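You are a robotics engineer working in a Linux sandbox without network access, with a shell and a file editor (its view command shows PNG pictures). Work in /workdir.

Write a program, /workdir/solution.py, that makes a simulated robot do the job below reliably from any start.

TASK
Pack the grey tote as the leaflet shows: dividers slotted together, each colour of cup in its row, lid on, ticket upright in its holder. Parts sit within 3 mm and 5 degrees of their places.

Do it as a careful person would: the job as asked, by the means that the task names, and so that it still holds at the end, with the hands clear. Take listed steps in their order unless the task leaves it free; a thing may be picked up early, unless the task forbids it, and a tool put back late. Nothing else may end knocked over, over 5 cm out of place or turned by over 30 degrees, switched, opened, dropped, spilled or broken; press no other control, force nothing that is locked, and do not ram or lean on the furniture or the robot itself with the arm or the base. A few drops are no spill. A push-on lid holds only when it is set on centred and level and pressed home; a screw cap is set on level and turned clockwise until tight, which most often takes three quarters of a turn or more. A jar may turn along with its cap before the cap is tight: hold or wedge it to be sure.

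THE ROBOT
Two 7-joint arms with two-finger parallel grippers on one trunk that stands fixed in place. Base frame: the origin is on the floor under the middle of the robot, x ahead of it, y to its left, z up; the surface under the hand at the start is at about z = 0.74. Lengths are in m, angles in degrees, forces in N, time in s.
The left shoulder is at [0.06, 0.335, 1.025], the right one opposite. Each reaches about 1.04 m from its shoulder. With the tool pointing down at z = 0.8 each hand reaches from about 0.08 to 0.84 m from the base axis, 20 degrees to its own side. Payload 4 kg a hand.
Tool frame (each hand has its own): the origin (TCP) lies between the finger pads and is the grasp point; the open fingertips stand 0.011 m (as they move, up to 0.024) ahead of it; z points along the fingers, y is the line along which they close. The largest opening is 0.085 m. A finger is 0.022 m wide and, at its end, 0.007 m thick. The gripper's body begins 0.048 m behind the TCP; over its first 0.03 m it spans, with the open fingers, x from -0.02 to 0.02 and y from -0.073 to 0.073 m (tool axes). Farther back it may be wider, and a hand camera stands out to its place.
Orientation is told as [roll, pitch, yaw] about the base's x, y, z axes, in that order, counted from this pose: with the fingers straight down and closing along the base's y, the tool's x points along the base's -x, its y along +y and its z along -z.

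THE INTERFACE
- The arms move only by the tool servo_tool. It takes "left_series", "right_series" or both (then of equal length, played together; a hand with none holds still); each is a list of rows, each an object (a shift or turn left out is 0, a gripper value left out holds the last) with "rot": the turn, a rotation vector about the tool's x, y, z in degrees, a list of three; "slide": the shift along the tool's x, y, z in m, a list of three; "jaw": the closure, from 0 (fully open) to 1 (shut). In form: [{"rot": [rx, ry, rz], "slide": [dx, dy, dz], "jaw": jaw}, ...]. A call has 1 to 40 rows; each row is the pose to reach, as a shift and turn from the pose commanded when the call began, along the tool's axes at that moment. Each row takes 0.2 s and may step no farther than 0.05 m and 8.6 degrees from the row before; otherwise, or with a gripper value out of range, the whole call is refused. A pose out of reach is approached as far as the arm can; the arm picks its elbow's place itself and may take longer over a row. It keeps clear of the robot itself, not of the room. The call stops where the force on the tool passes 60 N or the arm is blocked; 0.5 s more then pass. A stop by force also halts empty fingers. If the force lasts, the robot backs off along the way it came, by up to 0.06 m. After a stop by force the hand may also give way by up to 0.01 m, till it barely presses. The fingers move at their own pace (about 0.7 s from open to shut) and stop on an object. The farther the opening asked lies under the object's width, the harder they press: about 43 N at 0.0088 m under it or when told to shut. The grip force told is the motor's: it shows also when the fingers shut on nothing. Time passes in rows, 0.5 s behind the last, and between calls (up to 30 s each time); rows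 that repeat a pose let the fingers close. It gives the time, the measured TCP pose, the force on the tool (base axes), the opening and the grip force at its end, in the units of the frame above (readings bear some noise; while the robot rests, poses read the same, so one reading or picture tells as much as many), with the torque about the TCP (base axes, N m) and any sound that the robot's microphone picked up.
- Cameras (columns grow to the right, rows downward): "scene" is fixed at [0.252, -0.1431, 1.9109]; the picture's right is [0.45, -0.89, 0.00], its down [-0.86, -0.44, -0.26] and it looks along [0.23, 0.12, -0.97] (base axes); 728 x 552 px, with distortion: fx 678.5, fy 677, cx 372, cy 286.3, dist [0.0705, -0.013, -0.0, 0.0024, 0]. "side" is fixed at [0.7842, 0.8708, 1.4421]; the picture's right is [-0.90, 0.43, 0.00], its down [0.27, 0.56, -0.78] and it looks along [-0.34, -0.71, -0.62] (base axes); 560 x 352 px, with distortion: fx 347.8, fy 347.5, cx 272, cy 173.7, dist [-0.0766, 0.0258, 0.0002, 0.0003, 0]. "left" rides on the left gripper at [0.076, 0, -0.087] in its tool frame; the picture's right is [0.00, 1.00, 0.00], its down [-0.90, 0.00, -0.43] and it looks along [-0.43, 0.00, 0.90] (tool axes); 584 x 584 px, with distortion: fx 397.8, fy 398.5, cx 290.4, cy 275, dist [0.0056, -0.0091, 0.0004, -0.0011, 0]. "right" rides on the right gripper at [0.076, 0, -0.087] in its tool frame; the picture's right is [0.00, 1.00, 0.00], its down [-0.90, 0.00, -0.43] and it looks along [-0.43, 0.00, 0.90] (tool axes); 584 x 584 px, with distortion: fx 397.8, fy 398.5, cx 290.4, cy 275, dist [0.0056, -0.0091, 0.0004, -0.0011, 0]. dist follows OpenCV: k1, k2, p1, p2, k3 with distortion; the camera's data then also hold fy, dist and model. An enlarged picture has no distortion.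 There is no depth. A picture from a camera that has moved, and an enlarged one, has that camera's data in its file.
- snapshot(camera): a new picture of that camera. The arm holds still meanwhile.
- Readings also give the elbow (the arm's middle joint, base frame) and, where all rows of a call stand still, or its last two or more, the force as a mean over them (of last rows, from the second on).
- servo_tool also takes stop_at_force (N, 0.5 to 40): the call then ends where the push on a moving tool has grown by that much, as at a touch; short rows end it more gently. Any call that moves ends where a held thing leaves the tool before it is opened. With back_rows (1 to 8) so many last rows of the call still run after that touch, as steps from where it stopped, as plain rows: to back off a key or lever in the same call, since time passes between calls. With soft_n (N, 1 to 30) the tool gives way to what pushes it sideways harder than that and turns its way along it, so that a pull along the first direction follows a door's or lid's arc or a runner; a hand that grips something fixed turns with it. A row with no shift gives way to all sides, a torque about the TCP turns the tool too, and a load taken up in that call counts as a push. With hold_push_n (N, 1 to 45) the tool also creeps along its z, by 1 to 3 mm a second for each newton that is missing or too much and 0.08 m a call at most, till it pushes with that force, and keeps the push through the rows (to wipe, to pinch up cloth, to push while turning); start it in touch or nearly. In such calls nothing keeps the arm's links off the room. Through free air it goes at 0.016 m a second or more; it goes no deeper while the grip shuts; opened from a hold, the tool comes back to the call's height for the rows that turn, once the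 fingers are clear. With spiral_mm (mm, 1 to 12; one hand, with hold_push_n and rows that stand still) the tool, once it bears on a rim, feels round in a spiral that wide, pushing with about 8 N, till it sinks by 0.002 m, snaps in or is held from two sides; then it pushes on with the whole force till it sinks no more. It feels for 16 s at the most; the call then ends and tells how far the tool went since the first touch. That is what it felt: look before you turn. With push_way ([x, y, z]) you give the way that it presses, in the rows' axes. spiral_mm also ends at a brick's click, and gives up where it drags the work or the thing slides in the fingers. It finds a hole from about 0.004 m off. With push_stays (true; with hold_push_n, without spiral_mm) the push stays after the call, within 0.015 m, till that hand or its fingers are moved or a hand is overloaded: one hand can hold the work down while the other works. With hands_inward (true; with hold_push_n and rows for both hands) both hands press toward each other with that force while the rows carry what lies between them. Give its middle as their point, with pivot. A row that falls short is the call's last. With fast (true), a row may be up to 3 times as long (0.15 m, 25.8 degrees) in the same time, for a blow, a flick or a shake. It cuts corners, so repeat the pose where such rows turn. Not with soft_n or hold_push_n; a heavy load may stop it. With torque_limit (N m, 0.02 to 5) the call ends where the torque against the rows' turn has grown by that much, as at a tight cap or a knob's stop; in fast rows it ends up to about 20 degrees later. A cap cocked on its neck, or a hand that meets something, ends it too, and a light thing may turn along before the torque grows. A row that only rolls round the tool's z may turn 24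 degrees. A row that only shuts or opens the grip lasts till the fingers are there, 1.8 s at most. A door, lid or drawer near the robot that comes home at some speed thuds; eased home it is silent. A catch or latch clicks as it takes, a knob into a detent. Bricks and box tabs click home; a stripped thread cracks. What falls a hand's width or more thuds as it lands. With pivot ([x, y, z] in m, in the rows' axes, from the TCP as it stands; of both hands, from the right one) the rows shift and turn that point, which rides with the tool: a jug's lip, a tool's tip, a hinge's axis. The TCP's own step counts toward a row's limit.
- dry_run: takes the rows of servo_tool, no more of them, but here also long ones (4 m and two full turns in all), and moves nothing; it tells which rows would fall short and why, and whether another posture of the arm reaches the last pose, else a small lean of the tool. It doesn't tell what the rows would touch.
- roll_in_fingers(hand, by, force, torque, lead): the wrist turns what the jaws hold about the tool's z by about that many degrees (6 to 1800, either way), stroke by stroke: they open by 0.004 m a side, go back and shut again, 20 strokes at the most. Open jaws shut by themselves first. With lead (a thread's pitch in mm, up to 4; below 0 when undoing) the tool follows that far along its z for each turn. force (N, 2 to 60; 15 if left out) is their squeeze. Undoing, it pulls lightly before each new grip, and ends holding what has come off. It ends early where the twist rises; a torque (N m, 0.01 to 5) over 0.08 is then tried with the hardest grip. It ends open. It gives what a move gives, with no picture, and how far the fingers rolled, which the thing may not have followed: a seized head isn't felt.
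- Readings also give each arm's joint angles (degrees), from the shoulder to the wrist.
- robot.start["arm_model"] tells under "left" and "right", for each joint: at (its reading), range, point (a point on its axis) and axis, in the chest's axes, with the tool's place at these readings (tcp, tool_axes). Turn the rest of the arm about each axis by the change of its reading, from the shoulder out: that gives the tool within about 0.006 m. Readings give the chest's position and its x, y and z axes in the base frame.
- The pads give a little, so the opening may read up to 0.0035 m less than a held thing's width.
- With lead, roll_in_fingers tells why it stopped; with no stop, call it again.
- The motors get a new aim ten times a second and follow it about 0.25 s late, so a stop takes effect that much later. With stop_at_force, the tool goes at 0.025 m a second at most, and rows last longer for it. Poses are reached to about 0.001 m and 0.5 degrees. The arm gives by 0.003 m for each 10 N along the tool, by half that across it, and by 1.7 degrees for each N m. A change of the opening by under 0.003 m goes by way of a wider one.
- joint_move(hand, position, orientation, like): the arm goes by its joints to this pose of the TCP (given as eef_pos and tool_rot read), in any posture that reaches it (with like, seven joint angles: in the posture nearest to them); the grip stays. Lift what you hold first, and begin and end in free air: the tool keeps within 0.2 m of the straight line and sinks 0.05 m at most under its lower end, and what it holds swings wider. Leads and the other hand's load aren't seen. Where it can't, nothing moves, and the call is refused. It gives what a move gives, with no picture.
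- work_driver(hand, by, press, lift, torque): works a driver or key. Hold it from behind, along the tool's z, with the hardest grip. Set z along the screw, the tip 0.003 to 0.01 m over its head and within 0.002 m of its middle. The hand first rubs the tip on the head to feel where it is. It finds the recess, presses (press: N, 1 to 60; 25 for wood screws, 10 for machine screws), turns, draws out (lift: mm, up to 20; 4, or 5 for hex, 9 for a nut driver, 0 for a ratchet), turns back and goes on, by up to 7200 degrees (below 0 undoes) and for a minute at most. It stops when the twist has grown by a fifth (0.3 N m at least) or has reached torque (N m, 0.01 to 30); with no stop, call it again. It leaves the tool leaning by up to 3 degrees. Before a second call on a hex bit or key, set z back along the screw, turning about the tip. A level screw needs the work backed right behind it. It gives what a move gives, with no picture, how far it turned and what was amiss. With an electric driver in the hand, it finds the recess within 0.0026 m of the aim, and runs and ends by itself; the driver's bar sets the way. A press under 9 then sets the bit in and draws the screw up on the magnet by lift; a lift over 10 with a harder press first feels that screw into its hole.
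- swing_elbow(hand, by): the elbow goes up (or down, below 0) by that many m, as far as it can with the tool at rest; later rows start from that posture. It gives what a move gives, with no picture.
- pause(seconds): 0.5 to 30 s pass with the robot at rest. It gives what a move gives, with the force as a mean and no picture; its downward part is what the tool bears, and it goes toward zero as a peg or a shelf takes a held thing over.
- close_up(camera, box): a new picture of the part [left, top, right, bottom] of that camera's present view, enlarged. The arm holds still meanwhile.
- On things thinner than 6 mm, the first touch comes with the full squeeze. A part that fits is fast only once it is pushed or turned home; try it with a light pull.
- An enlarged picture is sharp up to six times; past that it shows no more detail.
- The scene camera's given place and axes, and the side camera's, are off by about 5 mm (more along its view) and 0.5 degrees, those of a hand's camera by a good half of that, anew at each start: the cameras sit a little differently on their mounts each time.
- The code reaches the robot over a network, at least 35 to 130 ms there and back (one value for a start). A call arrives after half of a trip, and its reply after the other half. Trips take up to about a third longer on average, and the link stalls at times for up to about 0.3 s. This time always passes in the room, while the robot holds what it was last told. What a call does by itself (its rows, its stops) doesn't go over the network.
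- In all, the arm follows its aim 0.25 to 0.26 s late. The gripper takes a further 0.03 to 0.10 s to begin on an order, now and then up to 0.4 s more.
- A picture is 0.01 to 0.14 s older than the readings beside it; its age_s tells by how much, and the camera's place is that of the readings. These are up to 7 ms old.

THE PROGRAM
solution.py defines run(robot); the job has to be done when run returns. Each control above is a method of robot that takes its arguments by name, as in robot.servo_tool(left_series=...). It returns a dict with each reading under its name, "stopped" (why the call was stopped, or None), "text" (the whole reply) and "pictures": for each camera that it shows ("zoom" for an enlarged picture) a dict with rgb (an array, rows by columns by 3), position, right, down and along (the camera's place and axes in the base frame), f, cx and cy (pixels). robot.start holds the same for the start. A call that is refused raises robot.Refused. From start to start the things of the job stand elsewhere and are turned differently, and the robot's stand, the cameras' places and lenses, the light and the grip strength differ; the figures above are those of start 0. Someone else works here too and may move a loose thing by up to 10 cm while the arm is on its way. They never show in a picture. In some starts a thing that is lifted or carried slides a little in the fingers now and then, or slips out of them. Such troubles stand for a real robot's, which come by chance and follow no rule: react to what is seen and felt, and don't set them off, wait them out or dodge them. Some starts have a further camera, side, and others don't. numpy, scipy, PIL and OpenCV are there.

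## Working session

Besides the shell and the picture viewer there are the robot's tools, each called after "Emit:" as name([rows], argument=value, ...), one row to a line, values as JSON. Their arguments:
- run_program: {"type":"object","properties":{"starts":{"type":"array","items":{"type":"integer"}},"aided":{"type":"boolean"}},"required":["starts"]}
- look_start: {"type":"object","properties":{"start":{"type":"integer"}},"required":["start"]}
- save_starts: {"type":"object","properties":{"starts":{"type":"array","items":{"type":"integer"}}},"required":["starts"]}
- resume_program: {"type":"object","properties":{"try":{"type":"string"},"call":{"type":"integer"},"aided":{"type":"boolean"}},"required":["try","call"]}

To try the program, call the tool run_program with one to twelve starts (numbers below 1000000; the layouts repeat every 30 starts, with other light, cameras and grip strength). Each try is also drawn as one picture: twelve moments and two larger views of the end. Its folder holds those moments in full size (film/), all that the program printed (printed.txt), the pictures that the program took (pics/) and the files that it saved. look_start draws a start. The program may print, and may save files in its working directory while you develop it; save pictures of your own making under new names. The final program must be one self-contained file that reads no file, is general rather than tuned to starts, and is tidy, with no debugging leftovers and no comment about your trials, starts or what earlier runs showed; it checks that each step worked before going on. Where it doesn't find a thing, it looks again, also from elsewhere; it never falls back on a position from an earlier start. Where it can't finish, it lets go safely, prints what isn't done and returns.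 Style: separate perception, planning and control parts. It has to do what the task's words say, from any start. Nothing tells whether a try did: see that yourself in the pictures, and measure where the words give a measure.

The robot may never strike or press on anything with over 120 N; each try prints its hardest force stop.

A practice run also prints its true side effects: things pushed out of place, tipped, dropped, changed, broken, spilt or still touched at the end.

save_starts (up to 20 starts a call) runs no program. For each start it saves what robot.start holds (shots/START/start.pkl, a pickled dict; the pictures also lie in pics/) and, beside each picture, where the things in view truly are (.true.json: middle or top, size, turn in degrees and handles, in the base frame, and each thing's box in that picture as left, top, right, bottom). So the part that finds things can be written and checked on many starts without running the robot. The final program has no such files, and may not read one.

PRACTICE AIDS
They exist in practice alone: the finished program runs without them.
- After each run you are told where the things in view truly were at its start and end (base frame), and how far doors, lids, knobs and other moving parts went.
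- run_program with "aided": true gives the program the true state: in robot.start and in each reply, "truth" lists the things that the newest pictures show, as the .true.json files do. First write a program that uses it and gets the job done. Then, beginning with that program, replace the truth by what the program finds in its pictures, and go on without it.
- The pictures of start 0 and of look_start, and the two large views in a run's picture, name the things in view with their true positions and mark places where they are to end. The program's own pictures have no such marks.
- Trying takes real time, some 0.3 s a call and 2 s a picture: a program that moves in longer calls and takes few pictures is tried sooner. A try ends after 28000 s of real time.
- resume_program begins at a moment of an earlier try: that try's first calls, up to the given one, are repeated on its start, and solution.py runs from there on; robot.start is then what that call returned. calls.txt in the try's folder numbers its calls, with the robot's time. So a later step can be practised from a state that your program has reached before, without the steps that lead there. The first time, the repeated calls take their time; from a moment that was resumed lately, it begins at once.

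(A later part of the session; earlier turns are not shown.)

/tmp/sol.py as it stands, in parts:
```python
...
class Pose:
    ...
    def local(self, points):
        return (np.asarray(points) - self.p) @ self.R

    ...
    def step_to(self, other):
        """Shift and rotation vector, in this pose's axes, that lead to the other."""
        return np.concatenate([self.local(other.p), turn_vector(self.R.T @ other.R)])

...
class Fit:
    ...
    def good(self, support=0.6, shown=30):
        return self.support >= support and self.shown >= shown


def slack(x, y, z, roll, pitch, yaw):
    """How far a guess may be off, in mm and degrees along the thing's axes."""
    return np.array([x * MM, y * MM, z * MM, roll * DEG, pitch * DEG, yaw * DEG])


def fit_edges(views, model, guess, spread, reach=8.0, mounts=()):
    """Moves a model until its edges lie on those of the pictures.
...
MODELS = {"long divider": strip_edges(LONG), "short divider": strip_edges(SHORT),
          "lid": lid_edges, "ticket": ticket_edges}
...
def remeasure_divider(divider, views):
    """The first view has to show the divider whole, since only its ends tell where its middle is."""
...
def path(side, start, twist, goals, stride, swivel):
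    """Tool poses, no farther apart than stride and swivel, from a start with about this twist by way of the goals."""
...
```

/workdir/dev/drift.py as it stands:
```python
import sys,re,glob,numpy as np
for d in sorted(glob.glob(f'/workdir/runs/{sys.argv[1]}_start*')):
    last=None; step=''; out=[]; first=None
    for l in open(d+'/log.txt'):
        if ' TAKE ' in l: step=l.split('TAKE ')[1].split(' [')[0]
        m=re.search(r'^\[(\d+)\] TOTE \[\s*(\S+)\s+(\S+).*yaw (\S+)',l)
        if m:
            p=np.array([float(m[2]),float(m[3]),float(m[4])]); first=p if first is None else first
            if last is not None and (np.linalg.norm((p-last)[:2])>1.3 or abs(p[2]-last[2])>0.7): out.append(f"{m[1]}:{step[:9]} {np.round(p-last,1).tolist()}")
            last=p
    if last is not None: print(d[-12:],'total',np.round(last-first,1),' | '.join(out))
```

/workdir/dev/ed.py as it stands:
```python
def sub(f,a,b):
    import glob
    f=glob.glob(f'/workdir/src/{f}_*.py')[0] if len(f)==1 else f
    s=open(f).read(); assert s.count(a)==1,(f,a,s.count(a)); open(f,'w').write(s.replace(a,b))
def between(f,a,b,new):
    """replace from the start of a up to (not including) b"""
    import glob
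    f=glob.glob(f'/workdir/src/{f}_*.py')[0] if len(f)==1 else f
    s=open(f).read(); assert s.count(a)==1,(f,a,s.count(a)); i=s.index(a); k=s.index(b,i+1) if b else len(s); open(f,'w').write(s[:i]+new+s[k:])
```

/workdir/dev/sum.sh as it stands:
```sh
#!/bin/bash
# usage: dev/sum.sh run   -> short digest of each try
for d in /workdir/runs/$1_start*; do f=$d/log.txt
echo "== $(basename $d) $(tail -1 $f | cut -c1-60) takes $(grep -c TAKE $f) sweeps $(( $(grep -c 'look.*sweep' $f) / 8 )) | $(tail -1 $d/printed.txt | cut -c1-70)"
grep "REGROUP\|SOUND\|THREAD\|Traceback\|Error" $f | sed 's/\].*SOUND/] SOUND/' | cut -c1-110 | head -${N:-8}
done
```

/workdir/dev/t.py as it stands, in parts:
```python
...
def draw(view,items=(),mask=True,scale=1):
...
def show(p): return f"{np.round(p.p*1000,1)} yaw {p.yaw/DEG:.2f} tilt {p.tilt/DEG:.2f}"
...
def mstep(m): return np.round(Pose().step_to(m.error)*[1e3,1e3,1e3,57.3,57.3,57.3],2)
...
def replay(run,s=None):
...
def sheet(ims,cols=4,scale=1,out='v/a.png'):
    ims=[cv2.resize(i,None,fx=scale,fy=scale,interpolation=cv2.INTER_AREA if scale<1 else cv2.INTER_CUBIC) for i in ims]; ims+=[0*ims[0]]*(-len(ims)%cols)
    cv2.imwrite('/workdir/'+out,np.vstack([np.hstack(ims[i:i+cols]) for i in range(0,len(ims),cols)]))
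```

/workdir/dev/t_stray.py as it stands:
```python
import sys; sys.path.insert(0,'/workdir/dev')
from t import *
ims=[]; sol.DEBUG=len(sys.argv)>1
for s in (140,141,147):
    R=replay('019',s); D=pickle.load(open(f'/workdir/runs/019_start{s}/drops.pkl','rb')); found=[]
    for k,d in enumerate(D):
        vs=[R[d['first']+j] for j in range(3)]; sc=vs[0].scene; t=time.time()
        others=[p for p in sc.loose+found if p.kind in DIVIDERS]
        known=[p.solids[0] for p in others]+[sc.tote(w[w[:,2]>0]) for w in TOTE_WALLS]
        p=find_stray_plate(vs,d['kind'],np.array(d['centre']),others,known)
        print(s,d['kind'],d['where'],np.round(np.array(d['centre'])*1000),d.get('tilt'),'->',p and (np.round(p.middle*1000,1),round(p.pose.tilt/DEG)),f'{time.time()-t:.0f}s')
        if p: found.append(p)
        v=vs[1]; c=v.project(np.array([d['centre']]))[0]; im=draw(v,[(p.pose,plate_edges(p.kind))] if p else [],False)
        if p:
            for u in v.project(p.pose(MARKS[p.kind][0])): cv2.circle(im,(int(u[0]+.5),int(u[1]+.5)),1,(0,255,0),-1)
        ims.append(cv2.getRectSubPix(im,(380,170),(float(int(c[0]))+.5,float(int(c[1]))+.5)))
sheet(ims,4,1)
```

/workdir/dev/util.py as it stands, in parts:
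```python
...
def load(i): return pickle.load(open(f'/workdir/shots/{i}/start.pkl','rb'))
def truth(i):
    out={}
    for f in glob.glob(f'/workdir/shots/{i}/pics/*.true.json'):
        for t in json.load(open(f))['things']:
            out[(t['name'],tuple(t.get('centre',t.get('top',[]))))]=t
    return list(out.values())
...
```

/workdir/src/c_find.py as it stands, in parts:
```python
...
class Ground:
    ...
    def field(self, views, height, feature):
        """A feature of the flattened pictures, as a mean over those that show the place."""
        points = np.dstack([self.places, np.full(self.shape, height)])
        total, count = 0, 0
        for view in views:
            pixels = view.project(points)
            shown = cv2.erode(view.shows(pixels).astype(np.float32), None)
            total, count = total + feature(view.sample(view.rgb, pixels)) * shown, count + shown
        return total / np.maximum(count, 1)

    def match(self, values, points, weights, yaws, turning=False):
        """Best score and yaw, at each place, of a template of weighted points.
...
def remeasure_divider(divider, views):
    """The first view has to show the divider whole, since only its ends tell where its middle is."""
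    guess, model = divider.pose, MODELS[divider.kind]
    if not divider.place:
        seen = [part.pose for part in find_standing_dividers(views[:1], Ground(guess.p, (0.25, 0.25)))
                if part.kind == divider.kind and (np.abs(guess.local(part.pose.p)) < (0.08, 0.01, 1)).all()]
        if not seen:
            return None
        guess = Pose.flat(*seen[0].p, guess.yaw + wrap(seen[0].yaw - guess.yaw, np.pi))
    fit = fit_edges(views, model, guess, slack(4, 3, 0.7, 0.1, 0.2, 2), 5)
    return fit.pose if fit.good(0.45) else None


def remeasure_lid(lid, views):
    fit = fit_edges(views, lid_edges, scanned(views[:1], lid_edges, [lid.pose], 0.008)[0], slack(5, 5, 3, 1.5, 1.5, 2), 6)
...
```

Emit:
run_program(starts=[144,161,152,133,134,135])

```text
start 144: the program ran to its end; ended at 884 s after 487 calls; force stops 0; side effects: none; picture: runs/021_start144/film.png
truly, at the start (base frame, m): grey tote middle [0.598, -0.036, 0.769], turned 4.0 degrees; long divider middle [0.48, 0.252, 0.766], turned -88.0 degrees; long divider middle [0.506, 0.253, 0.766], turned -88.0 degrees; short divider middle [0.399, 0.287, 0.766], turned -88.0 degrees; short divider middle [0.425, 0.287, 0.766], turned -88.0 degrees; short divider middle [0.453, 0.251, 0.766], turned -88.0 degrees; white tasting cup middle [0.642, -0.57, 0.763], turned -115.0 degrees; white tasting cup middle [0.68, -0.234, 0.763], turned -56.0 degrees; white tasting cup middle [0.399, -0.108, 0.763], turned 95.0 degrees; white tasting cup middle [0.86, -0.349, 0.763], turned -28.0 degrees; green tasting cup middle [0.511, -0.324, 0.771], turned 135.0 degrees; green tasting cup middle [0.526, -0.456, 0.771], turned 157.0 degrees; green tasting cup middle [0.588, -0.35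, 0.771], turned -113.0 degrees; green tasting cup middle [0.737, -0.551, 0.763], turned 113.0 degrees; blue tasting cup middle [0.52, -0.549, 0.763], turned -130.0 degrees; blue tasting cup middle [0.401, -0.451, 0.771], turned -171.0 degrees
truly, at the end (base frame, m): grey tote middle [0.602, -0.036, 0.769], turned 4.0 degrees; long divider middle [0.604, -0.062, 0.762], turned 4.0 degrees; long divider middle [0.6, -0.004, 0.762], turned 4.0 degrees; short divider middle [0.544, -0.037, 0.762], turned -86.0 degrees; short divider middle [0.66, -0.03, 0.762], turned -86.0 degrees; short divider middle [0.602, -0.033, 0.762], turned -86.0 degrees; white tasting cup middle [0.635, -0.088, 0.767], turned -66.0 degrees; white tasting cup middle [0.577, -0.093, 0.767], turned -36.0 degrees; green tasting cup middle [0.631, -0.031, 0.767], turned 161.0 degrees; green tasting cup middle [0.515, -0.04, 0.767], turned -134.0 degrees; green tasting cup middle [0.688, -0.028, 0.767], turned 140.0 degrees; blue tasting cup middle [0.511, 0.019, 0.767], turned -12.0 degrees; blue tasting cup middle [0.569, 0.023, 0.767], turned 172.0 degrees; blue tasting cup middle [0.626, 0.027, 0.767], turned -9.0 degrees; tote lid middle [0.603, -0.034, 0.807], turned 4.0 degrees; yellow ticket middle [0.609, -0.123, 0.786], turned -176.0 degrees
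The tote is packed.

start 161: the program ran to its end; ended at 1290 s after 755 calls; force stops 0; side effects: none; picture: runs/021_start161/film.png
truly, at the start (base frame, m): grey tote middle [0.706, -0.049, 0.769], turned -178.0 degrees; long divider middle [0.577, 0.325, 0.766], turned -94.0 degrees; long divider middle [0.604, 0.323, 0.766], turned -94.0 degrees; short divider middle [0.501, 0.368, 0.766], turned -94.0 degrees; short divider middle [0.527, 0.366, 0.766], turned -94.0 degrees; short divider middle [0.551, 0.327, 0.766], turned -94.0 degrees; white tasting cup middle [0.532, -0.144, 0.763], turned -119.0 degrees; white tasting cup middle [0.731, -0.585, 0.763], turned 158.0 degrees; white tasting cup middle [0.711, -0.498, 0.771], turned 179.0 degrees; white tasting cup middle [0.973, -0.426, 0.763], turned -126.0 degrees; green tasting cup middle [0.506, -0.329, 0.771], turned 107.0 degrees; green tasting cup middle [0.64, -0.466, 0.771], turned 55.0 degrees; green tasting cup middle [0.744, -0.229, 0.763], turned -176.0 degrees; green tasting cup middle [0.651, -0.336, 0.771], turned -12.0 degrees; blue tasting cup middle [0.553, -0.584, 0.763], turned -71.0 degrees; blue tasting cup middle [0.878, -0.413, 0.761], turned 95.0 degrees
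truly, at the end (base frame, m): grey tote middle [0.695, -0.053, 0.769], turned -178.0 degrees; long divider middle [0.696, -0.085, 0.762], turned -178.0 degrees; short divider middle [0.637, -0.058, 0.762], turned 92.0 degrees; short divider middle [0.753, -0.055, 0.762], turned -88.0 degrees; white tasting cup middle [0.663, 0.0, 0.767], turned -3.0 degrees; white tasting cup middle [0.781, 0.005, 0.767], turned -73.0 degrees; white tasting cup middle [0.722, 0.003, 0.767], turned -72.0 degrees; white tasting cup middle [0.605, -0.002, 0.767], turned -101.0 degrees; green tasting cup middle [0.666, -0.057, 0.767], turned 178.0 degrees; green tasting cup middle [0.724, -0.056, 0.767], turned 96.0 degrees; green tasting cup middle [0.782, -0.053, 0.767], turned -87.0 degrees; green tasting cup middle [0.608, -0.059, 0.767], turned 89.0 degrees; blue tasting cup middle [0.727, -0.113, 0.767], turned -18.0 degrees; blue tasting cup middle [0.61, -0.115, 0.767], turned -153.0 degrees; blue tasting cup middle [0.669, -0.116, 0.767], turned 78.0 degrees; blue tasting cup middle [0.784, -0.111, 0.767], turned 121.0 degrees
the lid: the lid slipped in the fingers
The tote is packed.

start 152: the program ran to its end; ended at 1025 s after 598 calls; force stops 0; side effects: none; picture: runs/021_start152/film.png
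truly, at the start (base frame, m): grey tote middle [0.605, 0.057, 0.769], turned -102.0 degrees; long divider middle [0.52, 0.37, 0.766], turned -90.0 degrees; long divider middle [0.547, 0.37, 0.766], turned -90.0 degrees; short divider middle [0.441, 0.408, 0.766], turned -90.0 degrees; short divider middle [0.467, 0.408, 0.766], turned -90.0 degrees; short divider middle [0.494, 0.37, 0.766], turned -90.0 degrees; white tasting cup middle [0.705, -0.411, 0.771], turned -27.0 degrees; white tasting cup middle [0.534, -0.125, 0.761], turned 4.0 degrees; white tasting cup middle [0.446, 0.001, 0.763], turned -168.0 degrees; white tasting cup middle [0.541, -0.492, 0.763], turned -170.0 degrees; green tasting cup middle [0.636, -0.144, 0.763], turned 29.0 degrees; green tasting cup middle [0.625, -0.269, 0.771], turned 31.0 degrees; green tasting cup middle [0.559, -0.382, 0.771], turned 142.0 degrees; green tasting cup middle [0.459, -0.196, 0.771], turned -149.0 degrees; blue tasting cup middle [0.48, -0.421, 0.771], turned 2.0 degrees; blue tasting cup middle [0.707, -0.126, 0.763], turned 4.0 degrees
truly, at the end (base frame, m): grey tote middle [0.609, 0.049, 0.769], turned -102.0 degrees; long divider middle [0.641, 0.041, 0.762], turned 78.0 degrees; long divider middle [0.584, 0.054, 0.762], turned 77.0 degrees; short divider middle [0.612, 0.047, 0.762], turned 168.0 degrees; short divider middle [0.6, -0.009, 0.762], turned 167.0 degrees; short divider middle [0.624, 0.105, 0.762], turned 168.0 degrees; white tasting cup middle [0.537, -0.025, 0.767], turned 33.0 degrees; white tasting cup middle [0.575, 0.145, 0.767], turned 135.0 degrees; white tasting cup middle [0.562, 0.089, 0.767], turned 88.0 degrees; green tasting cup middle [0.618, 0.076, 0.767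], turned 81.0 degrees; green tasting cup middle [0.631, 0.132, 0.767], turned 127.0 degrees; green tasting cup middle [0.606, 0.02, 0.767], turned -50.0 degrees; green tasting cup middle [0.593, -0.038, 0.767], turned -25.0 degrees; blue tasting cup middle [0.663, 0.006, 0.767], turned -146.0 degrees; blue tasting cup middle [0.689, 0.121, 0.767], turned 95.0 degrees; blue tasting cup middle [0.674, 0.063, 0.767], turned -119.0 degrees
The tote is packed.

start 133: the program ran to its end; ended at 1133 s after 653 calls; force stops 0; side effects: none; picture: runs/021_start133/film.png
truly, at the start (base frame, m): grey tote middle [0.701, -0.011, 0.769], turned -72.0 degrees; long divider middle [0.575, 0.3, 0.766], turned -89.0 degrees; long divider middle [0.602, 0.301, 0.766], turned -89.0 degrees; short divider middle [0.495, 0.337, 0.766], turned -89.0 degrees; short divider middle [0.522, 0.337, 0.766], turned -89.0 degrees; short divider middle [0.549, 0.3, 0.766], turned -89.0 degrees; white tasting cup middle [0.465, -0.351, 0.761], turned 93.0 degrees; white tasting cup middle [0.886, -0.38, 0.761], turned 91.0 degrees; white tasting cup middle [0.618, -0.203, 0.763], turned -176.0 degrees; white tasting cup middle [0.826, -0.495, 0.763], turned -14.0 degrees; green tasting cup middle [0.799, -0.205, 0.763], turned -135.0 degrees; green tasting cup middle [0.676, -0.503, 0.763], turned 156.0 degrees; green tasting cup middle [0.516, -0.139, 0.763], turned 47.0 degrees; green tasting cup middle [0.798, -0.304, 0.771], turned -101.0 degrees; blue tasting cup middle [0.65, -0.36, 0.771], turned -12.0 degrees; blue tasting cup middle [0.639, -0.426, 0.771], turned -178.0 degrees
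truly, at the end (base frame, m): grey tote middle [0.71, -0.009, 0.769], turned -72.0 degrees; long divider middle [0.685, -0.017, 0.762], turned -72.0 degrees; long divider middle [0.741, 0.001, 0.762], turned -72.0 degrees; short divider middle [0.695, 0.047, 0.762], turned 18.0 degrees; short divider middle [0.731, -0.063, 0.762], turned 18.0 degrees; short divider middle [0.713, -0.009, 0.762], turned 18.0 degrees; white tasting cup middle [0.667, -0.054, 0.767], turned 34.0 degrees; white tasting cup middle [0.685, -0.109, 0.767], turned 153.0 degrees; white tasting cup middle [0.63, 0.056, 0.767], turned -67.0 degrees; white tasting cup middle [0.648, 0.0, 0.767], turned 124.0 degrees; green tasting cup middle [0.741, -0.091, 0.767], turned -146.0 degrees; green tasting cup middle [0.687, 0.075, 0.767], turned -105.0 degrees; green tasting cup middle [0.703, 0.019, 0.767], turned 110.0 degrees; green tasting cup middle [0.721, -0.035, 0.767], turned -78.0 degrees; blue tasting cup middle [0.759, 0.038, 0.767], turned 78.0 degrees; blue tasting cup middle [0.777, -0.018, 0.767], turned -101.0 degrees
The tote is packed.

start 134: the program ran to its end; ended at 1143 s after 640 calls; force stops 0; side effects: none; picture: runs/021_start134/film.png
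truly, at the start (base frame, m): grey tote middle [0.657, -0.055, 0.769], turned -71.0 degrees; long divider middle [0.569, 0.258, 0.766], turned -90.0 degrees; long divider middle [0.595, 0.258, 0.766], turned -90.0 degrees; short divider middle [0.489, 0.296, 0.766], turned -90.0 degrees; short divider middle [0.516, 0.296, 0.766], turned -90.0 degrees; short divider middle [0.542, 0.258, 0.766], turned -90.0 degrees; white tasting cup middle [0.59, -0.327, 0.771], turned 89.0 degrees; white tasting cup middle [0.584, -0.239, 0.763], turned 105.0 degrees; white tasting cup middle [0.678, -0.596, 0.763], turned -173.0 degrees; white tasting cup middle [0.875, -0.481, 0.761], turned -80.0 degrees; green tasting cup middle [0.49, -0.096, 0.763], turned 83.0 degrees; green tasting cup middle [0.757, -0.251, 0.763], turned -14.0 degrees; green tasting cup middle [0.68, -0.3, 0.771], turned 156.0 degrees; green tasting cup middle [0.495, -0.252, 0.763], turned 60.0 degrees; blue tasting cup middle [0.615, -0.482, 0.771], turned -20.0 degrees; blue tasting cup middle [0.604, -0.57, 0.763], turned 81.0 degrees
truly, at the end (base frame, m): grey tote middle [0.662, -0.055, 0.769], turned -72.0 degrees; long divider middle [0.638, -0.063, 0.762], turned -72.0 degrees; long divider middle [0.693, -0.044, 0.762], turned -71.0 degrees; short divider middle [0.665, -0.054, 0.762], turned 18.0 degrees; short divider middle [0.647, 0.001, 0.762], turned 18.0 degrees; short divider middle [0.684, -0.108, 0.762], turned -162.0 degrees; white tasting cup middle [0.584, 0.01, 0.767], turned -95.0 degrees; white tasting cup middle [0.619, -0.1, 0.767], turned -171.0 degrees; white tasting cup middle [0.601, -0.044, 0.767], turned 94.0 degrees; white tasting cup middle [0.638, -0.153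, 0.767], turned -118.0 degrees; green tasting cup middle [0.656, -0.026, 0.767], turned 102.0 degrees; green tasting cup middle [0.692, -0.135, 0.767], turned -18.0 degrees; green tasting cup middle [0.638, 0.029, 0.767], turned -81.0 degrees; green tasting cup middle [0.674, -0.081, 0.767], turned 146.0 degrees; blue tasting cup middle [0.731, -0.063, 0.767], turned 61.0 degrees; blue tasting cup middle [0.694, 0.048, 0.767], turned -118.0 degrees
a long divider: the long divider is no longer where it was
a green cup: the fingers missed the green cup
a green cup: the green cup is no longer where it was
The tote is packed.

start 135: the program ran to its end; ended at 1112 s after 645 calls; force stops 0; side effects: none; picture: runs/021_start135/film.png
truly, at the start (base frame, m): grey tote middle [0.535, -0.017, 0.769], turned 93.0 degrees; long divider middle [0.476, 0.322, 0.766], turned -90.0 degrees; long divider middle [0.502, 0.322, 0.766], turned -90.0 degrees; short divider middle [0.396, 0.36, 0.766], turned -90.0 degrees; short divider middle [0.423, 0.36, 0.766], turned -90.0 degrees; short divider middle [0.449, 0.322, 0.766], turned -90.0 degrees; white tasting cup middle [0.455, -0.195, 0.763], turned 130.0 degrees; white tasting cup middle [0.592, -0.446, 0.771], turned 12.0 degrees; white tasting cup middle [0.381, -0.102, 0.763], turned 16.0 degrees; white tasting cup middle [0.687, -0.528, 0.761], turned -177.0 degrees; green tasting cup middle [0.494, -0.515, 0.763], turned 40.0 degrees; green tasting cup middle [0.781, -0.361, 0.763], turned -144.0 degrees; green tasting cup middle [0.454, -0.312, 0.771], turned -100.0 degrees; green tasting cup middle [0.673, -0.235, 0.771], turned 84.0 degrees; blue tasting cup middle [0.506, -0.379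, 0.771], turned 0.0 degrees; blue tasting cup middle [0.664, -0.352, 0.771], turned 12.0 degrees
truly, at the end (base frame, m): grey tote middle [0.537, -0.017, 0.769], turned 93.0 degrees; long divider middle [0.563, -0.016, 0.762], turned -87.0 degrees; long divider middle [0.505, -0.019, 0.762], turned -87.0 degrees; short divider middle [0.534, -0.018, 0.762], turned -177.0 degrees; short divider middle [0.531, 0.04, 0.762], turned -177.0 degrees; short divider middle [0.537, -0.075, 0.762], turned 3.0 degrees; white tasting cup middle [0.593, -0.043, 0.767], turned -22.0 degrees; white tasting cup middle [0.598, -0.101, 0.767], turned 42.0 degrees; white tasting cup middle [0.59, 0.014, 0.767], turned 171.0 degrees; white tasting cup middle [0.587, 0.074, 0.767], turned -132.0 degrees; green tasting cup middle [0.539, -0.105, 0.767], turned 158.0 degrees; green tasting cup middle [0.529, 0.069, 0.767], turned -109.0 degrees; green tasting cup middle [0.531, 0.011, 0.767], turned -55.0 degrees; green tasting cup middle [0.535, -0.046, 0.767], turned 109.0 degrees; blue tasting cup middle [0.474, 0.009, 0.767], turned 79.0 degrees; blue tasting cup middle [0.47, 0.066, 0.767], turned -151.0 degrees
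a green cup: the fingers missed the green cup
a white cup: the white cup is no longer where it was
The tote is packed.
```

```bash
cd /workdir; dev/sum.sh 021; ls runs/021_start134; python3 dev/drift.py 021; cat dev/ctx.sh
```

```text
== 021_start133 [653] END t=1654 cpu=96 takes 27 sweeps 1 | The tote is packed.
[608] THREAD True left 0.3
[643] THREAD True left -0.4
== 021_start134 [640] END t=1649 cpu=145 takes 26 sweeps 3 | The tote is packed.
[74] REGROUP the long divider is no longer where it was
[295] REGROUP the fingers missed the green cup
[360] REGROUP the green cup is no longer where it was
[631] THREAD True left -0.0
== 021_start135 [645] END t=1601 cpu=119 takes 26 sweeps 2 | The tote is packed.
[315] REGROUP the fingers missed the green cup
[417] REGROUP the white cup is no longer where it was
[635] THREAD True left 0.5
== 021_start144 [487] END t=1222 cpu=77 takes 19 sweeps 1 | The tote is packed.
[477] THREAD True left 1.1
== 021_start152 [598] END t=1498 cpu=84 takes 23 sweeps 1 | The tote is packed.
[586] THREAD True left 1.2
== 021_start161 [755] END t=1898 cpu=108 takes 30 sweeps 1 | The tote is packed.
[671] REGROUP the lid slipped in the fingers
[745] THREAD True left 2.7
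calls.txt
data.pkl
film
film.png
log.txt
pics
printed.txt
solution.py
021_start133 total [10.4  0.7 -0.1] 72:long divi [2.3, -0.8, 0.1] | 98:long divi [1.9, 0.3, 0.0] | 129:short div [1.7, 0.7, -0.2] | 484:white cup [-1.5, 0.3, 0.1] | 635:ticket [1.6, 0.7, 0.0]
021_start134 total [6.9 1.  0.1] 102:long divi [1.3, 0.3, -0.1] | 158:short div [1.6, 1.5, -0.1] | 213:short div [1.3, 0.1, 0.2] | 250:blue cup [-1.5, -0.4, 0.1] | 360:green cup [1.2, 0.6, -0.2] | 557:blue cup [1.4, 0.1, -0.1] | 616:ticket [0.6, -1.5, -0.1] | 639:ticket [0.2, 1.4, 0.1]
021_start135 total [ 3.1 -0.4  0.3] 147:short div [1.5, -0.4, -0.1] | 176:short div [-1.4, 0.7, 0.1] | 260:green cup [-0.9, 1.0, 0.0] | 287:green cup [0.6, -1.2, 0.0] | 563:white cup [1.1, 0.7, 0.0]
021_start144 total [ 4.  -0.7 -0.3] 269:blue cup [-1.2, -0.8, 0.0] | 403:white cup [1.3, -0.2, -0.1] | 413:white cup [-1.4, -0.7, 0.0] | 444:lid [1.7, -0.5, -0.2]
021_start152 total [  3.9 -10.7  -0.6] 79:long divi [2.1, -2.6, -0.2] | 95:long divi [-1.0, 1.2, 0.0] | 110:long divi [1.4, -2.8, 0.0] | 130:short div [-1.4, -0.3, 0.0] | 139:short div [1.0, -1.5, 0.0] | 163:short div [0.6, -2.5, -0.4] | 186:short div [0.8, -2.1, -0.3] | 552:lid [0.9, -1.2, 0.0]
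021_start161 total [-9.7 -4.6  0.3] 65: [-20.5, 0.3, -0.1] | 89:long divi [2.2, -0.7, 0.2] | 144:short div [2.0, -0.3, 0.1] | 162:short div [0.3, -2.1, 0.0] | 172:short div [2.3, 0.8, 0.2] | 200:short div [1.7, 0.5, 0.0] | 243:blue cup [-2.0, 0.8, 0.1] | 339:green cup [0.8, -1.4, 0.0] | 346:green cup [1.7, 0.0, 0.1] | 452:white cup [-3.4, 0.6, 0.1] | 704:lid [2.7, -1.6, 0.0]
#!/bin/bash
# usage: dev/ctx.sh run start pattern before after [nth]
f=/workdir/runs/$1_start$2/log.txt; n=$(grep -n -- "$3" $f | sed -n "${6:-1}p" | cut -d: -f1)
sed -n "$((n-$4)),$((n+$5))p" $f | sed 's/stopped in row/row/; s/ (left hand)//; s/ (right hand)//; s/the force on the tool changed.*asked/force/; s/; the commanded pose.*\( SOUND\)/\1/; s/; the commanded.*//; s/stop_at_force/saf/; s/ J \[[^]]*\] L[0-9]*//; s/    servo/ s/' | cut -c1-${W:-130}
```

```bash
cd /workdir && python3 - <<'E'
import sys; sys.path.insert(0,'/workdir/dev')
from t import *
for s in range(30):
    T=truth(s); f=lambda n:[t for t in T if n in t['name']]
    d=f('divider'); c=np.mean([t['centre'] for t in d],0)
    g=lambda t:f"({t[0]['centre'][0]:.2f},{t[0]['centre'][1]:5.2f}) {t[0]['yaw']:4.0f}" if t else '-'
    print(s,'tote',g(f('grey tote')),'| rack',np.round(c[:2],2),round(d[0]['yaw']),'| ticket',g(f('ticket')),'| lid',g(f('lid')))
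E
```

```text
0 tote (0.48, 0.06)   96 | rack [0.44 0.38] -90 | ticket - | lid -
1 tote (0.59,-0.02)   25 | rack [0.5  0.37] -89 | ticket - | lid -
2 tote (0.60, 0.06) -102 | rack [0.49 0.39] -90 | ticket - | lid -
3 tote (0.57,-0.04)  -17 | rack [0.58 0.33] -94 | ticket - | lid -
4 tote (0.69,-0.01)  -95 | rack [0.55 0.34] -93 | ticket - | lid -
5 tote (0.60, 0.06) -168 | rack [0.56 0.37] -90 | ticket - | lid -
6 tote (0.69,-0.04)   79 | rack [0.54 0.28] -91 | ticket - | lid -
7 tote (0.52, 0.07)  -90 | rack [0.4  0.43] -87 | ticket - | lid -
8 tote (0.53, 0.00) -146 | rack [0.4  0.33] -87 | ticket - | lid -
9 tote (0.63, 0.15)  170 | rack [0.51 0.48] -93 | ticket - | lid -
10 tote (0.49,-0.05)   78 | rack [0.44 0.28] -86 | ticket - | lid -
11 tote (0.71,-0.05) -178 | rack [0.55 0.34] -94 | ticket - | lid -
12 tote (0.58, 0.20)    1 | rack [0.45 0.53] -94 | ticket - | lid -
13 tote (0.70,-0.01)  -72 | rack [0.55 0.32] -89 | ticket - | lid -
14 tote (0.66,-0.06)  -71 | rack [0.54 0.27] -90 | ticket - | lid -
15 tote (0.54,-0.02)   93 | rack [0.45 0.34] -90 | ticket - | lid -
16 tote (0.56, 0.10) -153 | rack [0.46 0.43] -90 | ticket - | lid -
17 tote (0.57, 0.05)   62 | rack [0.46 0.42] -89 | ticket - | lid -
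18 tote (0.61, 0.04)   82 | rack [0.49 0.37] -88 | ticket - | lid -
19 tote (0.65, 0.10)  -91 | rack [0.6  0.44] -86 | ticket - | lid -
20 tote (0.53, 0.06)  172 | rack [0.48 0.43] -91 | ticket - | lid -
21 tote (0.54,-0.01) -134 | rack [0.49 0.34] -86 | ticket - | lid -
22 tote (0.57, 0.02) -112 | rack [0.48 0.41] -90 | ticket - | lid -
23 tote (0.60, 0.14)   -1 | rack [0.43 0.42] -90 | ticket - | lid -
24 tote (0.60,-0.04)    4 | rack [0.45 0.27] -88 | ticket - | lid -
25 tote (0.64,-0.03)   87 | rack [0.5  0.33] -92 | ticket - | lid -
26 tote (0.53,-0.04)    7 | rack [0.45 0.36] -89 | ticket - | lid -
27 tote (0.54, 0.04)  -91 | rack [0.46 0.37] -91 | ticket - | lid -
28 tote (0.59, 0.03)  -89 | rack [0.44 0.37] -91 | ticket - | lid -
29 tote (0.65, 0.13)    2 | rack [0.5  0.53] -92 | ticket - | lid -
```

```bash
cd /workdir && grep "STOCK.*div\|TAKE.*div\|MEASURE.*div\|REGROUP\|look.*take" runs/021_start134/log.txt | head -32 | cut -c1-130; W=150 dev/ctx.sh 021 161 "REGROUP" 12 16
```

```text
[51] STOCK long divider [569.1 258.9 747.8] yaw 89.7 tilt 0.0
[51] STOCK long divider [595.7 258.7 747.8] yaw 89.8 tilt 0.0
[51] STOCK short divider [516.3 296.6 747.8] yaw 89.8 tilt 0.0
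[51] STOCK short divider [489.8 296.8 747.7] yaw 89.8 tilt 0.1
[51] STOCK short divider [542.7 259.  747.8] yaw 89.8 tilt 0.0
[51] TAKE long divider [569.1 258.9 747.8] yaw 89.7 tilt 0.0 left cost 1.63 free 0.012 pitch 10
[54]    look 20 l pack/fill/take/close_views
[54] MEASURE long divider [569.1 259.  747.7] yaw 89.8 tilt 0.0 shift [-0.   0.1 -0.1]
[56]    look 21 l pack/fill/take
[58]    look 22 l take/measure/look_again/sweep
[60]    look 23 l take/measure/look_again/sweep
[62]    look 24 l take/measure/look_again/sweep
[64]    look 25 l take/measure/look_again/sweep
[68]    look 26 r take/measure/look_again/sweep
[70]    look 27 r take/measure/look_again/sweep
[72]    look 28 r take/measure/look_again/sweep
[74]    look 29 r take/measure/look_again/sweep
[74] STOCK long divider [568.8 258.9 747.5] yaw 89.9 tilt 0.0
[74] STOCK long divider [595.4 258.8 747.5] yaw 89.9 tilt 0.1
[74] STOCK short divider [515.9 296.9 747.6] yaw 89.8 tilt 0.0
[74] STOCK short divider [489.3 296.9 747.7] yaw 89.8 tilt 0.0
[74] STOCK short divider [542.2 259.3 747.5] yaw 89.8 tilt 0.0
[74] REGROUP the long divider is no longer where it was
[74] TAKE long divider [595.4 258.8 747.5] yaw 89.9 tilt 0.1 left cost 1.62 free 0.012 pitch 10
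[77]    look 30 l pack/fill/take/close_views
[77] MEASURE long divider [596.  258.8 747.8] yaw 89.8 tilt 0.0 shift [0.6 0.  0.3]
[79]    look 31 l pack/fill/take
[79] MEASURE long divider [596.  258.8 747.9] yaw 89.8 tilt 0.0 shift [ 0. -0.  0.]
[102] TAKE long divider [568.8 258.9 747.5] yaw 89.9 tilt 0.0 left cost 1.53 free 0.012 pitch -0
[105]    look 34 l pack/fill/take/close_views
[105] MEASURE long divider [569.3 258.8 747.8] yaw 89.8 tilt 0.0 shift [ 0.5 -0.1  0.3]
[107]    look 35 l pack/fill/take
[663]    look 115 l pack/fill/take
[663] MEASURE lid [783.4 346.4 747.1] yaw 101.7 tilt 0.1 shift [-0.  -0.1 -0.1]
[664] s l 5  [782.2 353.2 807. ] w34.1 el12 F [-0.4  0.7 -0.2]  
[665] s l 1  [783.  352.6 805.3] w34.1 el12 F [-0.2  0.6  0.3]  
[666] s l 1  [783.  352.7 805.8] w34.1 el11 F [0.3 0.  0. ]  
[667] s l 1  [782.4 351.7 806.6] w34.1 el13 F [ 0.4 -0.6  0.3]  
[668] s l 1 {'saf': 6} [781.9 352.1 786.4] w34.1 el11 F [ 0.  -0.2 -0.8]  
[668] LOWER left -0.1
[669] s l 1  [781.7 352.  786.3] w14.1 el11 F [0.6 0.1 0.2]  
[669] GRIP 14.1
[670] s l 7  [781.6 352.3 871.1] w14.9 el14 F [-1.2 -0.9 -3. ]  
[671] s l 16  [780.1 350.  867.8] w6.2 el13 F [0.  0.3 0.1] STOP row 2: the held thing left the tool
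[671] REGROUP the lid slipped in the fingers
[672] s l 1  [781.  348.5 868.7] w34.0 el14 F [-0.1  0.1 -0.1]  
[672] TAKE lid [783.4 346.4 747.1] yaw 101.7 tilt 0.1 left cost 1.88 free 0.034 pitch 20
[673] s l 16  [689.4 326.8 933.7] w34.0 el11 F [0.  0.3 0.1]  
[674]    look 116 l pack/fill/take/close_views
[675] s l 3  [748.9 348.2 953.9] w34.0 el6 F [ 0.9 -0.7 -0.6]  
[676]    look 117 l pack/fill/take/close_views
[676] MEASURE lid [777.  346.4 747.3] yaw 102.8 tilt 0.0 shift [-6.4 -0.   0.2]
[677] s l 14  [776.  350.8 856.2] w34.0 el13 F [ 0.3 -0.1 -0.8]  
[678]    look 118 l pack/fill/take
[678] MEASURE lid [777.1 346.5 747.3] yaw 102.8 tilt 0.0 shift [ 0.2  0.1 -0.1]
[679] s l 5  [775.6 351.  806.5] w34.0 el13 F [ 0.4 -0.2  0.2]  
[680] s l 1  [775.7 350.9 806.8] w34.0 el13 F [ 0.4 -0.1  0.9]  
[681] s l 1  [776.6 351.  807.6] w34.0 el13 F [0.7 0.  0.6]  
[682] s l 1  [775.4 351.5 805.9] w34.0 el12 F [ 0.5 -0.2  0.4]  
[683] s l 1 {'saf': 6} [776.2 351.2 786.8] w34.0 el13 F [-0.1 -0.1  0.5]  
[683] LOWER left 0.2
```

```bash
cd /workdir && python3 - <<'E'
import sys; sys.path.insert(0,'/workdir/dev')
from t import *
R=replay('021',134); ims=[]
for a,b in ((20,21),(30,31)):
    vs=[R[a],R[b]]; part=min([p for p in vs[1].scene.loose if p.kind=='long divider'],key=lambda p:abs(p.pose.p[0]-(0.569 if a==20 else .595)))
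    pose=remeasure_divider(part,vs); print(pose and show(pose))
    fit=fit_edges(vs,MODELS[part.kind],part.pose,slack(4,3,.7,.1,.2,2),5); print(fit.support,fit.shown,show(fit.pose))
    for v in vs:
        f=fit_edges([v],MODELS[part.kind],fit.pose,slack(1.5,1.5,1.5,1,1,1.5),6); print('  ',f.support,f.shown)
        ims.append(draw(v,[(fit.pose,MODELS[part.kind])]))
sheet(ims,4,.8)
E
```

```text
None
0.4482758620689655 232 [568.6 258.8 747.8] yaw 89.41 tilt 0.03
   0.9913793103448276 116
   1.0 116
[596.  258.8 747.9] yaw 89.81 tilt 0.01
0.5129310344827587 232 [596.  258.8 747.8] yaw 89.81 tilt 0.01
   1.0 116
   1.0 116
```

View /workdir/v/a.png

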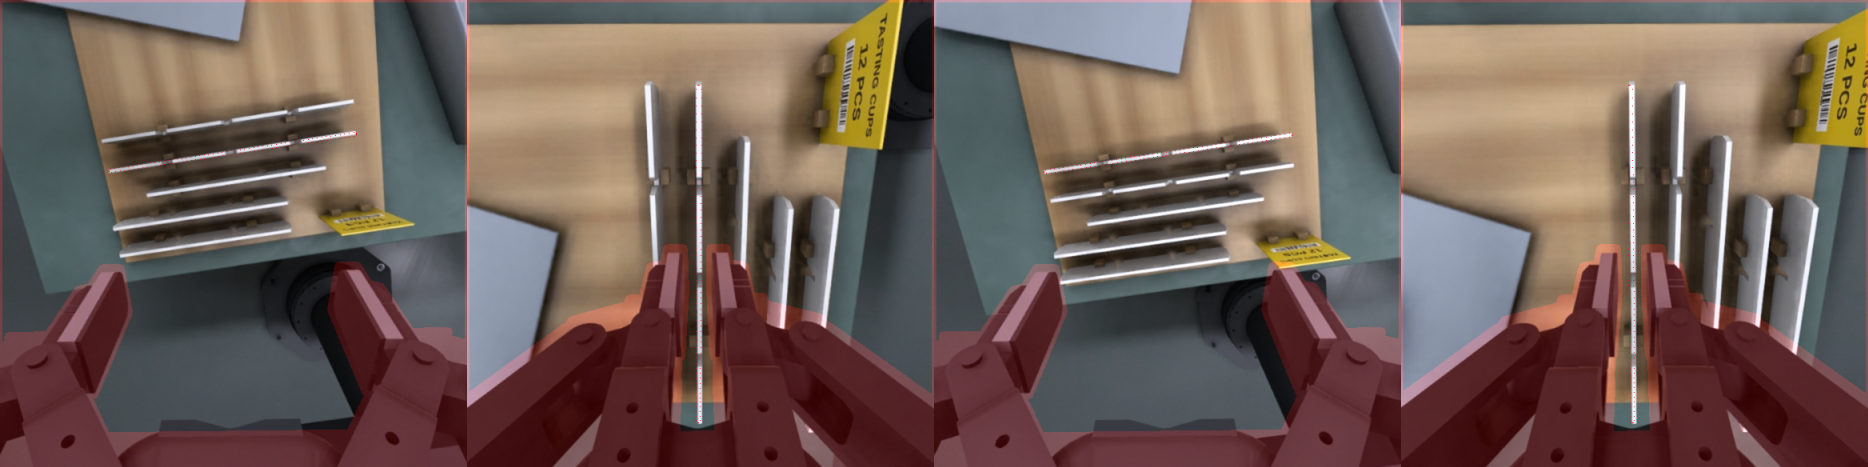

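```bash
cd /workdir && python3 - <<'E'
import sys; sys.path.insert(0,'/workdir/dev')
from t import *
for s in (134,133,135,144,152,161):
  R=replay('021',s); D=pickle.load(open(glob.glob(f'runs/021_start{s}/data.pkl')[0],'rb'))
  for i in [i for i,e in enumerate(D) if e['tag'].endswith('take/close_views') and D[i+1]['tag'].endswith('/take')][:3]:
    vs=[R[i],R[i+1]]; ps=[p for p in vs[1].scene.loose if 'divider' in p.kind]
    if not ps: continue
    part=min(ps,key=lambda p:abs(p.pose.local(vs[1].tool.p)[1]))
    f=[fit_edges([v],MODELS[part.kind],part.pose,slack(4,3,.05,.1,.05,2),5) for v in vs]
    print(s,part.kind,[ (round(x.support,2),int(x.shown)) for x in f],np.round(f[0].pose.step_to(f[1].pose)*[1e3,1e3,1e3,57,57,57],2), mstep(vs[0].mount))
E
```

```text
134 long divider [(np.float64(0.99), 116), (np.float64(0.97), 116)] [-0.38  1.11  0.   -0.   -0.    0.03] [ 0.97 -1.77 -8.65 -0.16  0.13  0.49]
134 long divider [(np.float64(1.0), 116), (np.float64(0.97), 116)] [-0.28  1.24  0.   -0.   -0.    0.01] [ 0.97 -1.77 -8.65 -0.16  0.13  0.49]
134 long divider [(np.float64(0.99), 116), (np.float64(0.97), 116)] [-0.52  0.53  0.   -0.   -0.    0.  ] [ 0.97 -1.77 -8.65 -0.16  0.13  0.49]
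133 long divider [(np.float64(1.0), 116), (np.float64(1.0), 116)] [ 0.17 -0.82  0.    0.    0.    0.  ] [ 0.08 -0.38 -0.42 -0.14 -0.01 -0.28]
133 long divider [(np.float64(1.0), 116), (np.float64(1.0), 109)] [-0.2  -0.06  0.    0.    0.   -0.05] [ 0.08 -0.38 -0.42 -0.14 -0.01 -0.28]
133 short divider [(np.float64(1.0), 88), (np.float64(0.99), 88)] [-0.13 -0.48 -0.    0.   -0.   -0.  ] [ 0.08 -0.38 -0.42 -0.14 -0.01 -0.28]
135 long divider [(np.float64(0.99), 116), (np.float64(1.0), 116)] [-0.28  0.65 -0.   -0.    0.   -0.  ] [-0.72 -4.48  0.88 -0.32 -0.09 -0.13]
135 long divider [(np.float64(0.98), 116), (np.float64(0.97), 116)] [-0.15  0.63  0.   -0.   -0.   -0.05] [-0.72 -4.48  0.88 -0.32 -0.09 -0.13]
135 short divider [(np.float64(1.0), 88), (np.float64(1.0), 88)] [-0.4  -0.44 -0.    0.    0.   -0.06] [-0.72 -4.48  0.88 -0.32 -0.09 -0.13]
144 long divider [(np.float64(1.0), 116), (np.float64(1.0), 116)] [ 0.13 -0.37 -0.    0.   -0.   -0.08] [-0.46  1.54  2.   -0.07  0.06 -0.41]
144 long divider [(np.float64(1.0), 116), (np.float64(1.0), 116)] [ 0.08 -0.19 -0.    0.    0.   -0.05] [-0.46  1.54  2.   -0.07  0.06 -0.41]
144 short divider [(np.float64(1.0), 88), (np.float64(0.97), 88)] [-0.   -0.13 -0.    0.   -0.   -0.07] [-0.46  1.54  2.   -0.07  0.06 -0.41]
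152 long divider [(np.float64(0.99), 116), (np.float64(0.96), 116)] [ 0.24  0.3  -0.   -0.    0.   -0.04] [-0.9   1.45  1.98 -0.23 -0.01  0.03]
152 long divider [(np.float64(1.0), 116), (np.float64(0.97), 116)] [-0.15  0.12 -0.   -0.   -0.   -0.08] [-0.9   1.45  1.98 -0.23 -0.01  0.03]
152 short divider [(np.float64(1.0), 88), (np.float64(1.0), 88)] [ 0.12  0.47 -0.   -0.    0.   -0.1 ] [-0.9   1.45  1.98 -0.23 -0.01  0.03]
161 long divider [(np.float64(0.99), 116), (np.float64(1.0), 101)] [-0.01 -0.03  0.    0.   -0.   -0.02] [ 1.8  -0.76 -6.82 -0.03 -0.02 -0.01]
161 long divider [(np.float64(1.0), 116), (np.float64(0.98), 116)] [-0.1  -0.34  0.    0.    0.   -0.01] [ 1.8  -0.76 -6.82 -0.03 -0.02 -0.01]
161 short divider [(np.float64(1.0), 88), (np.float64(1.0), 88)] [-0.04 -0.02 -0.   -0.    0.   -0.07] [ 1.8  -0.76 -6.82 -0.03 -0.02 -0.01]
```

```bash
cd /workdir && python3 - <<'E'
import sys; sys.path.insert(0,'dev')
from ed import *
sub('c','''    fit = fit_edges(views, model, guess, slack(4, 3, 0.7, 0.1, 0.2, 2), 5)
    return fit.pose if fit.good(0.45) else None


def remeasure_lid''','''    for view in views:
        fit = fit_edges([view], model, guess, slack(2, 3, 0.3, 0.1, 0.1, 2), 8)
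        guess = fit.pose
    return fit.pose if fit.good(0.45) else None


def remeasure_lid''')
E
python3 dev/t_stray.py; grep -l "slipped\|not in the fingers" runs/01[6-8]*/printed.txt | while read f; do echo $f; grep "slipped\|not in the fingers" $f; done
```

```text
140 ticket rack [427. 294. 760.] None -> None 0s
140 long divider rack [538. 413. 775.] 5 -> (array([538.7, 411.7, 775.6]), 5) 17s
140 short divider rack [477. 425. 766.] 0 -> (array([477.9, 423.6, 765.9]), 0) 18s
140 long divider tote [526.  56. 816.] 0 -> None 18s
141 ticket table [496. 100. 760.] None -> (array([467.1, 115.6, 740.9]), 89) 4s
141 long divider rack [573. 321. 755.] 71 -> (array([572.2, 319.8, 755.4]), 67) 18s
141 short divider rack [439. 363. 775.] 6 -> (array([438.7, 361.7, 775.5]), 6) 18s
141 long divider tote [541.  -7. 762.] 0 -> (array([540.8,  -7.6, 763.9]), 1) 16s
141 short divider lid [700. 465. 756.] 86 -> (array([699.9, 464.3, 756.1]), 83) 14s
141 short divider rim [581. -61. 768.] 77 -> (array([580.2, -61.4, 768.6]), 75) 16s
147 ticket lid [581. 340. 760.] None -> (array([595.3, 337. , 770. ]), 76) 3s
147 long divider rack [499. 353. 764.] 33 -> (array([499.1, 352.4, 763.3]), 33) 10s
147 short divider rack [398. 376. 780.] 0 -> (array([397.8, 375.8, 780. ]), 0) 10s
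147 long divider lid [547. 344. 761.] 90 -> (array([546.3, 342.9, 761. ]), 92) 10s
147 short divider tote [544.  38. 762.] 0 -> (array([544. ,  37.1, 762.1]), 0) 11s
147 short divider rim [615.  19. 762.] 0 -> None 14s
runs/016_start120/printed.txt
a green cup: the green cup is not in the fingers
runs/016_start121/printed.txt
a blue cup: the blue cup is not in the fingers
runs/016_start126/printed.txt
the lid: the lid slipped out of the fingers
runs/016_start127/printed.txt
the ticket: the ticket is not in the fingers
runs/016_start128/printed.txt
a blue cup: the blue cup is not in the fingers
a green cup: the green cup is not in the fingers
runs/018_start127/printed.txt
a long divider: the long divider slipped in the fingers
```

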